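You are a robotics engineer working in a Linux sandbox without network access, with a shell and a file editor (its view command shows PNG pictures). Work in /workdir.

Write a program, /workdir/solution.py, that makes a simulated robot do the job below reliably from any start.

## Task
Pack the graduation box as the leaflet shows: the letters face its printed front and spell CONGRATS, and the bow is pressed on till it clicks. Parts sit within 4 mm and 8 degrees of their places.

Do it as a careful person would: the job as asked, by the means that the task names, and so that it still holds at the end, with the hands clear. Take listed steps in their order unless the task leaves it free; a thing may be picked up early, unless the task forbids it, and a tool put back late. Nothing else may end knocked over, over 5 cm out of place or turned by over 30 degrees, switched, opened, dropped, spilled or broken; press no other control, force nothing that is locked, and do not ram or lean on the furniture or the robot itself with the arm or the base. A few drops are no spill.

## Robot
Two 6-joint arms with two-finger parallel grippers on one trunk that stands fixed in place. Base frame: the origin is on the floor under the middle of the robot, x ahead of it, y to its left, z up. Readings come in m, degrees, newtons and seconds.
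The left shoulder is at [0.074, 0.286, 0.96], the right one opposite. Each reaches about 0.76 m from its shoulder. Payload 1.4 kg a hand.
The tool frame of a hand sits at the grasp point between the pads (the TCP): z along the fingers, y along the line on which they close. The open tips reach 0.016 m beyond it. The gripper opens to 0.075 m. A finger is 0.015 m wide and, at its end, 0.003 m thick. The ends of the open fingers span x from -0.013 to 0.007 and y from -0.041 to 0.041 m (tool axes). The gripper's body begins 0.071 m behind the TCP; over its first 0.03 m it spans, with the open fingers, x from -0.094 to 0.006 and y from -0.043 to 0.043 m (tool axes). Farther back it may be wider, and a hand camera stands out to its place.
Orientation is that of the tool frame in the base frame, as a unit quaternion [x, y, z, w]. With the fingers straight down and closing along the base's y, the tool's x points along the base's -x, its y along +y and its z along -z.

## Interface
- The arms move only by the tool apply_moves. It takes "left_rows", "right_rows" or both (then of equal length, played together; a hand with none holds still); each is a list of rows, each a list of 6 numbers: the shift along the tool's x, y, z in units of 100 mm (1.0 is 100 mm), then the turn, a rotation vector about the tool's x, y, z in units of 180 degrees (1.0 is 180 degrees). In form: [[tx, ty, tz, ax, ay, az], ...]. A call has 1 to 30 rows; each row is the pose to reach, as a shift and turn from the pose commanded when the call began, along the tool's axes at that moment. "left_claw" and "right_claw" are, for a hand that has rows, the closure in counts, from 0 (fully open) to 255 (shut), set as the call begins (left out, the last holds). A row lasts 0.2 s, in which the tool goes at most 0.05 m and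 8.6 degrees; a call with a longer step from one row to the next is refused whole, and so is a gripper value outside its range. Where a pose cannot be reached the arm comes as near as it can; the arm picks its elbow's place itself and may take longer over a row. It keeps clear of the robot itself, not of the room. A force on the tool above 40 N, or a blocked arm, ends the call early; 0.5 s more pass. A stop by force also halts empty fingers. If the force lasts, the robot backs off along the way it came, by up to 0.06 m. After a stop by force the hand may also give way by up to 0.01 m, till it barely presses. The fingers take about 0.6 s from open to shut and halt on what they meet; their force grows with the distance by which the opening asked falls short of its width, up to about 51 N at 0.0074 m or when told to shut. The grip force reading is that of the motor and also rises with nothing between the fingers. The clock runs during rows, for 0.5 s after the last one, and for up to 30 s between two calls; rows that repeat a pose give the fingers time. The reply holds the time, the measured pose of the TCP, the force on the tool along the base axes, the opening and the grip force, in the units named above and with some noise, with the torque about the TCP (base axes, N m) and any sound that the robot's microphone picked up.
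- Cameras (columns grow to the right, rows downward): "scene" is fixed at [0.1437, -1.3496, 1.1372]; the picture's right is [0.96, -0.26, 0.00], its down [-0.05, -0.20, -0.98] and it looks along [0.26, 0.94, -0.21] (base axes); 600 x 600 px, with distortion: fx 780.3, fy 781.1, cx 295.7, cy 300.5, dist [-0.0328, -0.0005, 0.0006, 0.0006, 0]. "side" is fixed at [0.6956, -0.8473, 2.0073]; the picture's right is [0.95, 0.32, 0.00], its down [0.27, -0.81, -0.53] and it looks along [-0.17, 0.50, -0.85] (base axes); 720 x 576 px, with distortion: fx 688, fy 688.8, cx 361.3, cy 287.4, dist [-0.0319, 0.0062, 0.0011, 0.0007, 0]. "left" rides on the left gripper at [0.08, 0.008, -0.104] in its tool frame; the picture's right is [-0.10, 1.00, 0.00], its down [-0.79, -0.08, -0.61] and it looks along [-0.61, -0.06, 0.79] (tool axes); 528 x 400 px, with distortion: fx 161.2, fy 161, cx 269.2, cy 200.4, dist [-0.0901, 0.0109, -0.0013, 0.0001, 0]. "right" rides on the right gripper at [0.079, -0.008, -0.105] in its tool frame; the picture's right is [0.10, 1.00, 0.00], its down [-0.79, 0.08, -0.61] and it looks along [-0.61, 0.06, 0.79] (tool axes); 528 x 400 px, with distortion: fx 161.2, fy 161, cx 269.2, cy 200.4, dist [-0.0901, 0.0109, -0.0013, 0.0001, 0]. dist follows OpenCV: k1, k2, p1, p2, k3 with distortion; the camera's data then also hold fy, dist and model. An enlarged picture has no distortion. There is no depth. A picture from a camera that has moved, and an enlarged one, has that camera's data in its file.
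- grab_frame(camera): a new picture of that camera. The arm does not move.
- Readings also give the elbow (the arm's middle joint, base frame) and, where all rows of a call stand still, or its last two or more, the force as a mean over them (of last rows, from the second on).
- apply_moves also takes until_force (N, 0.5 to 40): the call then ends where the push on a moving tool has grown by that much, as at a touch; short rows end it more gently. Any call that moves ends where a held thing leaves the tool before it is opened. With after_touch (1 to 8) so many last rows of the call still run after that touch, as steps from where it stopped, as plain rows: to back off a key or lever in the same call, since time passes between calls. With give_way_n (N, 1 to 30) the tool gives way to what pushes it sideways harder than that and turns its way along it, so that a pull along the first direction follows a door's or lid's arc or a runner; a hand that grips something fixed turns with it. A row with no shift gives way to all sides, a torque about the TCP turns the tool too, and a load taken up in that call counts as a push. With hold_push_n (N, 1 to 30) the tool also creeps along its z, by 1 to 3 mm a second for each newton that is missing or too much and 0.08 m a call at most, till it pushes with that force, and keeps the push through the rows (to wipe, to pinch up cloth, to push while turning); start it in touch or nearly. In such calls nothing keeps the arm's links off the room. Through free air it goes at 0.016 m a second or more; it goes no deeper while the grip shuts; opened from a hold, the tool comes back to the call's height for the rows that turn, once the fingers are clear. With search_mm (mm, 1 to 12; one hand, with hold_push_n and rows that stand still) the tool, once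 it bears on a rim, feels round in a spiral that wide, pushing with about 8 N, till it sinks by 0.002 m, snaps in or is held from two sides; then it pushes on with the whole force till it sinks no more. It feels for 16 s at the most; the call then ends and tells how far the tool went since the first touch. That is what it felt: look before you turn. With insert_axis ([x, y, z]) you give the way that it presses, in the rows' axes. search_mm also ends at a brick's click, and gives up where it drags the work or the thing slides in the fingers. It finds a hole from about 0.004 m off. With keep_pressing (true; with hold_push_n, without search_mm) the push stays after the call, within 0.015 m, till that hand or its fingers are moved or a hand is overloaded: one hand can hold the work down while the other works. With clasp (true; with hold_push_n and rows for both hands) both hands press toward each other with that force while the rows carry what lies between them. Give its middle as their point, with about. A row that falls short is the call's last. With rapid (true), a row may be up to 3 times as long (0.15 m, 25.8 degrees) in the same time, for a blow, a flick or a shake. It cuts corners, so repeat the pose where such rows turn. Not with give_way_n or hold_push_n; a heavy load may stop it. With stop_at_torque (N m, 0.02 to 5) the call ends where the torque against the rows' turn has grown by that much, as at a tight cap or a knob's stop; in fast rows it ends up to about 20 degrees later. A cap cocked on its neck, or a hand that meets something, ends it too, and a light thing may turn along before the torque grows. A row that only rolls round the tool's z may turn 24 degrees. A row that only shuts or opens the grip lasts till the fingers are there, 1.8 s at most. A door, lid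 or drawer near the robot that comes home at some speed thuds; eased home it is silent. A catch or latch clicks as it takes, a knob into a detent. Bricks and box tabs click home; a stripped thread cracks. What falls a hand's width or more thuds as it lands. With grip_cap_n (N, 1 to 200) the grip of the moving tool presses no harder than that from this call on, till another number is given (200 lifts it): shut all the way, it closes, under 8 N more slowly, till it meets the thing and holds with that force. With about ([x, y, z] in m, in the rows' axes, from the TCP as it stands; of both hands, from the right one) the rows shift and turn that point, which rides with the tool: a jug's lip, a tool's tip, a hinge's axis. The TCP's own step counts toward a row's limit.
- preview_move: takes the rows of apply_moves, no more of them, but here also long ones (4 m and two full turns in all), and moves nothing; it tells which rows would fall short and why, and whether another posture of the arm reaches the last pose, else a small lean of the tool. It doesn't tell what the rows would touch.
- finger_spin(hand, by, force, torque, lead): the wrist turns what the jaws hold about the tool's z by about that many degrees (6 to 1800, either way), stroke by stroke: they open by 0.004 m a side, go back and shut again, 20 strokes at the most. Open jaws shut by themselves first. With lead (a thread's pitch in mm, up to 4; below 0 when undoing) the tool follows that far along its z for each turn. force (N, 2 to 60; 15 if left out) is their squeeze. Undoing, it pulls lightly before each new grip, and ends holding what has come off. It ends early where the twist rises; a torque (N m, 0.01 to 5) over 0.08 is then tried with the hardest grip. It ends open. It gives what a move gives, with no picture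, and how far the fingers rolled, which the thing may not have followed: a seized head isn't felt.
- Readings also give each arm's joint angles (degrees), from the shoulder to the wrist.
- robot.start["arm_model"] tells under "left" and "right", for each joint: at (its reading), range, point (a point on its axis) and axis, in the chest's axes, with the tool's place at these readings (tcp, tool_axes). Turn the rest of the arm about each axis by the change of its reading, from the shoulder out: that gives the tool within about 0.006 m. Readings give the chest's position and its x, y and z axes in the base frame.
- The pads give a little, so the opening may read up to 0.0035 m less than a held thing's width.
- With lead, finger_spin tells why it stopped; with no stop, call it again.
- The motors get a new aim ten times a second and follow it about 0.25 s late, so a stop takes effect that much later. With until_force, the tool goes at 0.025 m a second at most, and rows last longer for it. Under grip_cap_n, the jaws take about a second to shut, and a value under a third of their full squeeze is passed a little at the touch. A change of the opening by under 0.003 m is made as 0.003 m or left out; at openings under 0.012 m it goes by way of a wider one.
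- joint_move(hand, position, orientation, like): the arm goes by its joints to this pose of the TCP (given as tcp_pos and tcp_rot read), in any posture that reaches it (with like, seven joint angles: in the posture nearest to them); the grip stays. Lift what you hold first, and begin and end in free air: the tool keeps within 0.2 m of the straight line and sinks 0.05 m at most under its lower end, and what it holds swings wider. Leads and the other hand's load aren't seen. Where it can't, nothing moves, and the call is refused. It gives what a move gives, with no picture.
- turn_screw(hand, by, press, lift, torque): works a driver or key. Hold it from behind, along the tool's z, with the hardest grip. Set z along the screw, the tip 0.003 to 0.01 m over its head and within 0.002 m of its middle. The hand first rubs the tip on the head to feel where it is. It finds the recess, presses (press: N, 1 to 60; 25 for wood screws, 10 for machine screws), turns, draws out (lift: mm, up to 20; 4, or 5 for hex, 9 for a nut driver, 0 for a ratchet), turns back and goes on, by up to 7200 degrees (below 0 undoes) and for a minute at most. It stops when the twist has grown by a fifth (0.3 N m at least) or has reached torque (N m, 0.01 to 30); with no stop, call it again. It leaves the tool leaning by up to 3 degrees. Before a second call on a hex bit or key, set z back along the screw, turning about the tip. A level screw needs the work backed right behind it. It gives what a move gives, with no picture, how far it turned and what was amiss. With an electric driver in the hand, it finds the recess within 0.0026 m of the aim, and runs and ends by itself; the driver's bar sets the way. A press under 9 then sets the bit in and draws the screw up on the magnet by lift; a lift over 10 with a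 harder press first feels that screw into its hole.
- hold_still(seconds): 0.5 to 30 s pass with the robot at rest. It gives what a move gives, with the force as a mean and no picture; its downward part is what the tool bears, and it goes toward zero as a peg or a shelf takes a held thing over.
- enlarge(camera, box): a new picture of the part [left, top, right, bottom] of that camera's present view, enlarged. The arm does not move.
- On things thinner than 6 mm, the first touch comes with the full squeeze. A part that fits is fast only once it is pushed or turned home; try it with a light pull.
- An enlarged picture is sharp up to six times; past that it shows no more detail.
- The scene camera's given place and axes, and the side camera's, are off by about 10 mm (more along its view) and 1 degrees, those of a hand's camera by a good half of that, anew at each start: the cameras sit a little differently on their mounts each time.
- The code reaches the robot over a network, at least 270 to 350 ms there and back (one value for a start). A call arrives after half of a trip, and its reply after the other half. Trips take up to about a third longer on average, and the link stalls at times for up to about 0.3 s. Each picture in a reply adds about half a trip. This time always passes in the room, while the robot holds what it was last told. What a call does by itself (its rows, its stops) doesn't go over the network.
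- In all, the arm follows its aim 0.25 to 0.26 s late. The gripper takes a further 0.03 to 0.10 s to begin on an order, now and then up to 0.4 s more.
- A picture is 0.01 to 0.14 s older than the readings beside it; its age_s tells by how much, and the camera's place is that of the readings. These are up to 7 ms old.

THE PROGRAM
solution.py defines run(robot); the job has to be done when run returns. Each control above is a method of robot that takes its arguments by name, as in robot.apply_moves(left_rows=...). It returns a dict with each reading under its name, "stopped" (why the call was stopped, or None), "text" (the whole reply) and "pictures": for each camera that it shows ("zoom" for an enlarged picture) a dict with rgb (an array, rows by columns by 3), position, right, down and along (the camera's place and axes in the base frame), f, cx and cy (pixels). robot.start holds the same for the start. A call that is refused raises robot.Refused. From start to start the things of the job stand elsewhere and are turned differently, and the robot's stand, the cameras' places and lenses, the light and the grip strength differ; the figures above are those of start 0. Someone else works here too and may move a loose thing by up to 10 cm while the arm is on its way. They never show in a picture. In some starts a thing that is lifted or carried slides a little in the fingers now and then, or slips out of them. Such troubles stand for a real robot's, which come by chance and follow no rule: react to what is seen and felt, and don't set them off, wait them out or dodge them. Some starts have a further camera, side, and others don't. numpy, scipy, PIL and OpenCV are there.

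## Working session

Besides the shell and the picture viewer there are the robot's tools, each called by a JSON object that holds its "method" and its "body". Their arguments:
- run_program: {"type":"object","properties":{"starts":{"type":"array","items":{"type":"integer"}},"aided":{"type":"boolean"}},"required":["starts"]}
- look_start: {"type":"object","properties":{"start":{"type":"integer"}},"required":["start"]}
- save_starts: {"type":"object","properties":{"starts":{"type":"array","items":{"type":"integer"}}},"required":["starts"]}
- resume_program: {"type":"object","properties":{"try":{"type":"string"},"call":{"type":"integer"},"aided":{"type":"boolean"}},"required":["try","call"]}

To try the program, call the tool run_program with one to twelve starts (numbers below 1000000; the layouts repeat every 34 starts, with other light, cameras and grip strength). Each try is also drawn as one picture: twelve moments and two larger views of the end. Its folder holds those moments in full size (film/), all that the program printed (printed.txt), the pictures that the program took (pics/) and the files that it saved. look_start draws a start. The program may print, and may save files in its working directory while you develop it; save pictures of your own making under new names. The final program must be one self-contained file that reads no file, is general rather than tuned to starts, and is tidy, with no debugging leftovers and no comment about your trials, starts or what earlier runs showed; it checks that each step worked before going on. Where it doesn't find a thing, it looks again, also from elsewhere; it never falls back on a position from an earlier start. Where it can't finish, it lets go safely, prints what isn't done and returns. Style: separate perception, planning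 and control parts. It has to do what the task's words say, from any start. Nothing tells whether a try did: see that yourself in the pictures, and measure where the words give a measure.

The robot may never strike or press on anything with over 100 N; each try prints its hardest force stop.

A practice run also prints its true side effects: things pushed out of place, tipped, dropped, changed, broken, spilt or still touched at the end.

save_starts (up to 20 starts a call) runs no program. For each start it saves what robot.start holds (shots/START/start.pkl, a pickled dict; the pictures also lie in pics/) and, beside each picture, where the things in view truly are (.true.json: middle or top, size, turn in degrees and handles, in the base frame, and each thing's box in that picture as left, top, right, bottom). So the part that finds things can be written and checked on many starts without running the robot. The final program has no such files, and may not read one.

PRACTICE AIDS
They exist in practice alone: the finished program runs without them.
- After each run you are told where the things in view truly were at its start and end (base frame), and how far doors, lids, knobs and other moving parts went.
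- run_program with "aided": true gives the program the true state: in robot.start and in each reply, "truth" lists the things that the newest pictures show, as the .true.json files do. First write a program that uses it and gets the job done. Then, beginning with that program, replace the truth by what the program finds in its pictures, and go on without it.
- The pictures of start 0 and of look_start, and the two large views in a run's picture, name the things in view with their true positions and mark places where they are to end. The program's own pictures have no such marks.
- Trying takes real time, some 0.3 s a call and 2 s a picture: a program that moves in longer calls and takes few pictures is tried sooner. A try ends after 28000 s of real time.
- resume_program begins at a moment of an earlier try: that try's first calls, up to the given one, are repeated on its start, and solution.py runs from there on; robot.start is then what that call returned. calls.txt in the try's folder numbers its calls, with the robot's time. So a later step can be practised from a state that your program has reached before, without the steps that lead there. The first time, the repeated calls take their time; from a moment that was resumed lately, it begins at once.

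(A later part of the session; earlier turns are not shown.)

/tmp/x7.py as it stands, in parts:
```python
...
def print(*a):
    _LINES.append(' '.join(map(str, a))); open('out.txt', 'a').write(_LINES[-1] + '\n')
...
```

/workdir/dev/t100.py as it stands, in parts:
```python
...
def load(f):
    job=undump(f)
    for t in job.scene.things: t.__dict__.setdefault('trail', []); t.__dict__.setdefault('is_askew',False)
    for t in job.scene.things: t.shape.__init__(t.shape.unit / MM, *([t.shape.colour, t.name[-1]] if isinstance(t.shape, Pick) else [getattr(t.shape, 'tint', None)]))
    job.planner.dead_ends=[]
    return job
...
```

View /workdir/dev/g.png

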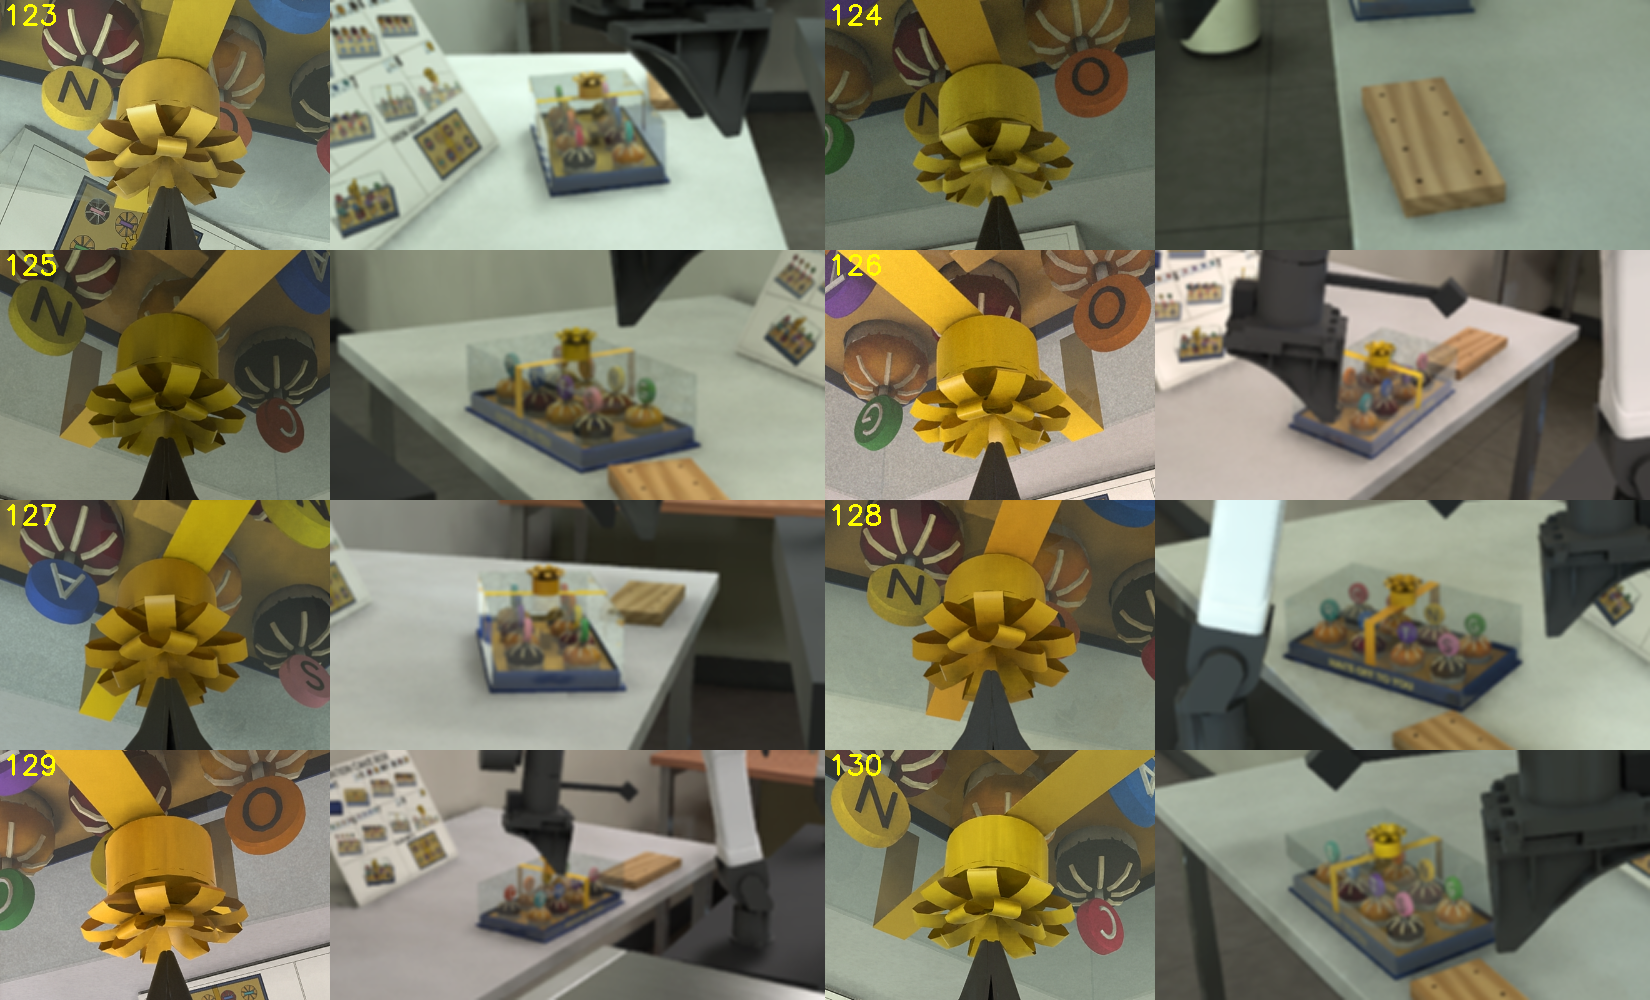

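```bash
cd /workdir && grep -n "SLOTS\b" src/25_shapes.py | head; sed -n '/^class Insert/,/^class Cake/p' src/25_shapes.py | head -70; sed -n '/^class Stand/,/^class /p' src/25_shapes.py | head -30; ls shots | head -50 | tr '\n' ' '; ls shots/0/pics; python3 -c "
import json,glob
d=json.load(open(glob.glob('shots/0/pics/*scene.true.json')[0])); print(json.dumps(d)[:1500])"
```

```text
9:SLOTS = [(x, y) for y in (34, -34) for x in (-93, -31, 31, 93)]
223:        through_hole = (length(crossings - SLOTS).min(1) < 17) & (unit_length(rays)[:, 2] < -0.3)
227:        hole = np.min([np.hypot(x - a, y - b) for a, b in SLOTS], 0)
232:        inward = -np.tile(circle(1, 0, count=16), (len(SLOTS), 1))
233:        rims = (np.repeat(np.c_[SLOTS, np.full(len(SLOTS), 12.7)], 16, 0) - 22 * inward) * self.unit
class Insert(Shape):
    colour = plan_colour = "gold"
    plan_height, least_support, snug, blind_tilt = 12, 0.58, True, 36 * DEG
    grip = Grip([(0, 0, 0, 0), (0, 0, 90 * DEG, 0)], 26, 16, 19, 14, slack=14)
    COLUMNS = [(0, 0, 129, 69.45, 0, 12.7), (0, 0, 13.5, 5.6, 0, 34)]

    def build(self):
        legs = [np.r_[lattice([-129, 129], [side * 69.45, side * 67], [10.4]), lattice([-124.3, 124.3], [side * 65.1], [0])]
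                for side in (1, -1)]
        return [block(129, 69.45, 10.4, 12.7, 6), block(13.5, 5.6, 12.7, 34)] + legs

    def hides(self, camera, points):
        rays = points - camera
        crossings = (camera + rays * (11.5 * self.unit - camera[2]) / rays[:, 2:])[:, None, :2] / self.unit
        through_hole = (length(crossings - SLOTS).min(1) < 17) & (unit_length(rays)[:, 2] < -0.3)
        return super().hides(camera, points) & ~through_hole

    def pattern(self, x, y):
        hole = np.min([np.hypot(x - a, y - b) for a, b in SLOTS], 0)
        edge = np.maximum(np.abs(x) - 129, np.abs(y) - 69.45)
        return (edge < -3) & (hole > 25), (hole < 16) | (edge > 6) & (edge < 14)

    def contour(self, view, pose):
        inward = -np.tile(circle(1, 0, count=16), (len(SLOTS), 1))
        rims = (np.repeat(np.c_[SLOTS, np.full(len(SLOTS), 12.7)], 16, 0) - 22 * inward) * self.unit
        rays = unit_length(carry(inverse(pose), origin(view.pose)) - rims)
        rims[np.sum(rays * inward, 1) > 0, 2] = 10.4 * self.unit
        normals, steep = picture_normals(view, pose, rims, np.cross(inward, [0, 0, 1]), inward), rays[:, 2] > 0.3
        return super().contour(view, pose) + [(rims[steep], normals[steep], self.colour)]


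class Cake(Shape):
class Stand(Shape):
    """The plate that carries the arms, and their shoulders, from the robot's chest."""

    COLUMNS = [(0, 0, 165, 413, 0, -97), (60, 300, 0, 0, 66, 90), (60, -300, 0, 0, 66, 90)]

    def build(self):
        return [block(160, 410, -140, -100)]


class HandRoom(Shape):
0 1 10 11 12 13 14 15 16 17 18 19 2 3 4 5 6 7 8 9 000_left.json
000_left.png
000_left.true.json
000_right.json
000_right.png
000_right.true.json
000_scene.json
000_scene.png
000_scene.true.json
000_side.json
000_side.png
000_side.true.json
{"time_s": 0.0, "things": [{"name": "graduation gift box", "centre": [0.523, -0.017, 0.749], "size": [0.277, 0.159, 0.024], "yaw": -85.0, "tilt": 0, "foot_top_z": [0.737, 0.761], "box": [241, 338, 373, 398]}, {"name": "card insert", "centre": [0.718, -0.397, 0.754], "size": [0.258, 0.139, 0.034], "yaw": 85.0, "tilt": 0, "foot_top_z": [0.737, 0.771], "box": [426, 397, 589, 473]}, {"name": "chocolate bite cake", "centre": [0.323, 0.253, 0.757], "size": [0.045, 0.045, 0.039], "yaw": 151.0, "tilt": 0, "foot_top_z": [0.737, 0.776], "box": [168, 322, 189, 343]}, {"name": "lemon bite cake", "centre": [0.353, 0.413, 0.757], "size": [0.045, 0.045, 0.039], "yaw": -170.0, "tilt": 0, "foot_top_z": [0.737, 0.776], "box": [173, 306, 193, 325]}, {"name": "red velvet bite cake", "centre": [0.346, 0.071, 0.757], "size": [0.045, 0.045, 0.039], "yaw": 27.0, "tilt": 0, "foot_top_z": [0.737, 0.776], "box": [189, 343, 213, 366]}, {"name": "lemon bite cake", "centre": [0.671, 0.026, 0.757], "size": [0.045, 0.045, 0.039], "yaw": -50.0, "tilt": 0, "foot_top_z": [0.737, 0.776], "box": [358, 338, 381, 362]}, {"name": "lemon bite cake", "centre": [0.667, 0.211, 0.757], "size": [0.045, 0.045, 0.039], "yaw": -75.0, "tilt": 0, "foot_top_z": [0.737, 0.776], "box":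 [329, 318, 349, 339]}, {"name": "red velvet bite cake", "centre": [0.466, 0.184, 0.757], "size": [0.045, 0.045, 0.039], "yaw": 36.0, "tilt": 0, "foot_top_z": [0.737, 0.776], "box": [240, 326, 261, 347]}, {"name": "lemon bite cake", "centre": [0.39
```

```bash
cd /workdir && python3 - <<'E'
import json,glob,numpy as np
r=[]
for s in range(20):
    T={}
    for f in glob.glob(f'shots/{s}/pics/*.true.json'):
        for t in json.load(open(f))['things']: T[t['name']]=t
    if 'teal letter pick' in T and 'blue letter pick' in T:
        d=np.linalg.norm(np.subtract(T['teal letter pick']['centre'],T['blue letter pick']['centre']))*1000
        k=(T['card insert']['size'][0]/0.258+T['graduation gift box']['size'][0]/0.277)/2
        r.append(d/k); print(s,round(k,3),round(d,1),round(d/k,1),T['card insert']['size'],T['graduation gift box']['size'])
print(np.mean(r),np.std(r),np.hypot(153,51))
E
sed -n '/^class Cake/,/^class /p' src/25_shapes.py | head -40;  sed -n '/^class Box/,/^class /p' src/25_shapes.py | head -30
```

```text
0 1.0 163.4 163.4 [0.258, 0.139, 0.034] [0.277, 0.159, 0.024]
1 0.981 160.1 163.2 [0.253, 0.136, 0.033] [0.272, 0.155, 0.023]
2 0.951 155.2 163.1 [0.245, 0.132, 0.032] [0.264, 0.151, 0.023]
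3 0.948 154.5 163.0 [0.244, 0.131, 0.032] [0.263, 0.15, 0.023]
4 0.963 157.3 163.4 [0.248, 0.134, 0.032] [0.267, 0.153, 0.023]
5 0.989 162.0 163.9 [0.255, 0.137, 0.033] [0.274, 0.157, 0.023]
6 0.936 153.1 163.5 [0.241, 0.13, 0.032] [0.26, 0.148, 0.022]
7 0.966 158.2 163.8 [0.249, 0.134, 0.033] [0.268, 0.153, 0.023]
8 0.951 155.7 163.7 [0.245, 0.132, 0.032] [0.264, 0.151, 0.023]
9 0.998 163.4 163.8 [0.257, 0.139, 0.034] [0.277, 0.158, 0.024]
10 1.002 163.7 163.4 [0.258, 0.139, 0.034] [0.278, 0.159, 0.024]
11 0.94 153.6 163.3 [0.242, 0.13, 0.032] [0.261, 0.149, 0.022]
12 1.002 164.1 163.9 [0.258, 0.139, 0.034] [0.278, 0.159, 0.024]
13 0.933 152.3 163.3 [0.24, 0.129, 0.031] [0.259, 0.148, 0.022]
14 0.966 157.8 163.3 [0.249, 0.134, 0.033] [0.268, 0.153, 0.023]
15 0.951 155.9 163.9 [0.245, 0.132, 0.032] [0.264, 0.151, 0.023]
16 0.978 160.5 164.2 [0.252, 0.136, 0.033] [0.271, 0.155, 0.023]
17 0.951 155.4 163.3 [0.245, 0.132, 0.032] [0.264, 0.151, 0.023]
18 0.966 158.8 164.3 [0.249, 0.134, 0.033] [0.268, 0.153, 0.023]
19 0.983 161.3 164.1 [0.253, 0.136, 0.033] [0.273, 0.156, 0.023]
163.5945175237144 0.35827325948557553 161.27616066858735
class Cake(Shape):
    colour, plan_colour = "crumb", "not table"
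    plan_height, plan_yaws, least_score, least_support = 30, [0.0], 0.25, 0.35
    COLUMNS = [(0, 0, 0, 0, 22.5, 31), (0, 0, 0, 0, 18, 37), (0, 0, 0, 0, 11, 40)]
    # It is held best by its flat sides, where the lines of icing end.
    grip = Grip([(0, 0, 0, 0), (-5, 0, 0, 3)], 24, 15, 43.7, 200, higher=7, squash=1, turn_costs=(0, 5, 5))
    symmetry, patch, least_points, blind_tilt = 24, (21, 29), 70, 45 * DEG
    most_lean, is_springy = 6 * DEG, True
    LEAST_ICING, HOLE_FLOOR, HOLE_DEPTH = 0.15, 20, 20
    DOME = np.array([[21.7, 20.5], [22.4, 23.8], [22.1, 29.6], [17.1, 36.9], [9, 39]])
    SPOKE, SPOKE_RADIUS = np.array([[6.1, 39.8], [12.2, 38.7], [17.3, 36.3], [21.4, 30.8]]), 1.4

    def build(self):
        return [lathe(*self.DOME), lathe((19, 0), self.DOME[0])]

    def spokes(self, offset=0.0, radii=(9, 12, 15.5, 18.5)):
        """Points on the eight lines of icing, or that angle beside them."""
        profile = np.c_[radii, np.zeros(len(radii)), np.interp(radii, *self.SPOKE.T)]
        return carry(turn(Z, np.arange(8) * np.pi / 4 + offset), profile).reshape(-1, 3) * self.unit

    def icing(self, views, poses):
        return contrast(views, "blue", self.spokes(), self.spokes(np.pi / 8), poses)

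    def cocked(self, pose):
        return pose @ shift(z=23 * self.unit) @ screw(np.pad(circle(18 * DEG, 0)[::4], ((0, 0), (3, 0)))) @ shift(z=-20 * self.unit)

    def settle(self, views, pose, reach=12 * MM):
        return climb(lambda poses: self.icing(views, poses), pose, reach, 1.5 * MM, 22.5 * DEG, 7.5 * DEG)

    def contour(self, view, pose):
        radii = np.linspace(*self.SPOKE[[0, -1], 0], 8)
        points = self.spokes(radii=radii)
        along = unit_length(self.spokes(radii=radii + 0.1 * np.sign(radii.mean() - radii)) - points)
        camera = carry(inverse(pose), origin(view.pose))
        rays = unit_length(camera - points)
        facing = np.sum(unit_length(points - [0, 0, 12 * self.unit]) * rays, 1) > 0.45
        across, is_end = unit_length(np.cross(along, rays)), np.resize(np.isin(radii, radii[[0, -1]]), len(points))
        (dome, cup), from_above = self.solids, camera[2] > self.DOME[0, 1] * self.unit
        edges = [(*silhouette(view, pose, [dome], [] if from_above else [cup]), self.colour)]
        if unit_length(camera)[2] < 0.75:
class Box(Shape):
    colour = plan_colour = "navy"
    plan_height, least_support, rise = 12, 0.62, 0.8 * MM
    FLOOR, LEDGE = 4, 6
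    symmetry, grip = 1, Grip(lattice([-131.6, 131.6], [-30, 0, 30], [-90 * DEG, 90 * DEG], [0]), 16, 8, 3, 20)
    COLUMNS = [(0, 0, 139, 79.3, 0, FLOOR), (131.6, 0, 1.5, 73.5, 0, 23.6), (-131.6, 0, 1.5, 73.5, 0, 23.6),
               (0, 72, 133, 1.5, 0, 23.6), (0, -72, 133, 1.5, 0, 23.6)]

    def build(self, flare=0.0):
        walls = np.r_[block(133.1, 73.5, 3.7, 19.6, 6), rectangle(131.1 - flare, 71.5 - flare, 23.6, 6)]
        return [block(139 + flare, 79.3 + flare, 0, 3.7, 6), walls]

    def opaque(self):
        return [block(half_x, half_y, 0, top) + [x, y, 0] for x, y, half_x, half_y, _, top in self.COLUMNS[1:]]

    def pattern(self, x, y):
        edge = np.maximum(np.abs(x) - 133, np.abs(y) - 73)
        return (edge > -14) & (edge < -2), (edge > 14) & (edge < 26)

    def fill(self):
        """With the insert in it, only a thin dark rim of its own colour is left to see and to hold."""
        self.colour, self.grip = "filled box", replace(self.grip, height=21, floor=18, slack=7)
        self.solids = [solid * self.unit for solid in self.build(flare=0.5)]

    def veil(self):
        """Through the lid its colour is washed out, and glare may hide parts of it."""
        self.colour, self.least_support, self.usable_support = "dark", 0.2, 0.9

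    def print_seen(self, views, pose):
        """How plainly the lettering shows on the wall at -y."""
```

```bash
cd /workdir && sed -i 's/np.hypot(153,51)/163.6/' dev/meas.py && python3 dev/meas.py; cmp solution.py keep/final_097.py && echo "solution.py is the validated build"
```

```text
113 scale 0.939 clrllrlc insert 0.0 cakes 3.0 picks 2.6 yaw 1
114 scale 1.003 clrllrlc insert 1.0 cakes 3.3 picks 3.0 yaw 1
115 scale 0.931 clrllrlc insert 0.0 cakes 2.4 picks 2.2 yaw 0
116 scale 0.965 clrllrlc insert 1.0 cakes 3.3 picks 2.5 yaw 1
117 scale 0.953 clrllrlc insert 1.0 cakes 1.8 picks 2.2 yaw 0
118 scale 0.981 clrllrlc insert 0.0 cakes 2.7 picks 1.7 yaw 1
121 scale 0.986 clrllrlc insert 1.0 cakes 3.6 picks 2.9 yaw 1
122 scale 0.983 clrllrlc insert 1.0 cakes 2.1 picks 2.0 yaw 1
123 scale 0.988 clrllrlc insert 0.0 cakes 1.6 picks 1.9 yaw 1
124 scale 0.936 clrllrlc insert 1.0 cakes 2.9 picks 3.8 yaw 1
125 scale 0.988 clrllrlc insert 1.4 cakes 2.4 picks 2.4 yaw 1
126 scale 0.951 clrllrlc insert 0.0 cakes 2.0 picks 1.7 yaw 1
127 scale 0.976 clrllrlc insert 1.0 cakes 2.7 picks 3.2 yaw 1
128 scale 0.963 clrllrlc insert 0.0 cakes 2.6 picks 3.1 yaw 1
129 scale 1.014 clrllrlc insert 1.0 cakes 2.4 picks 2.1 yaw 0
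130 scale 0.954 clrllrlc insert 1.0 cakes 2.4 picks 3.4 yaw 1
solution.py is the validated build
```

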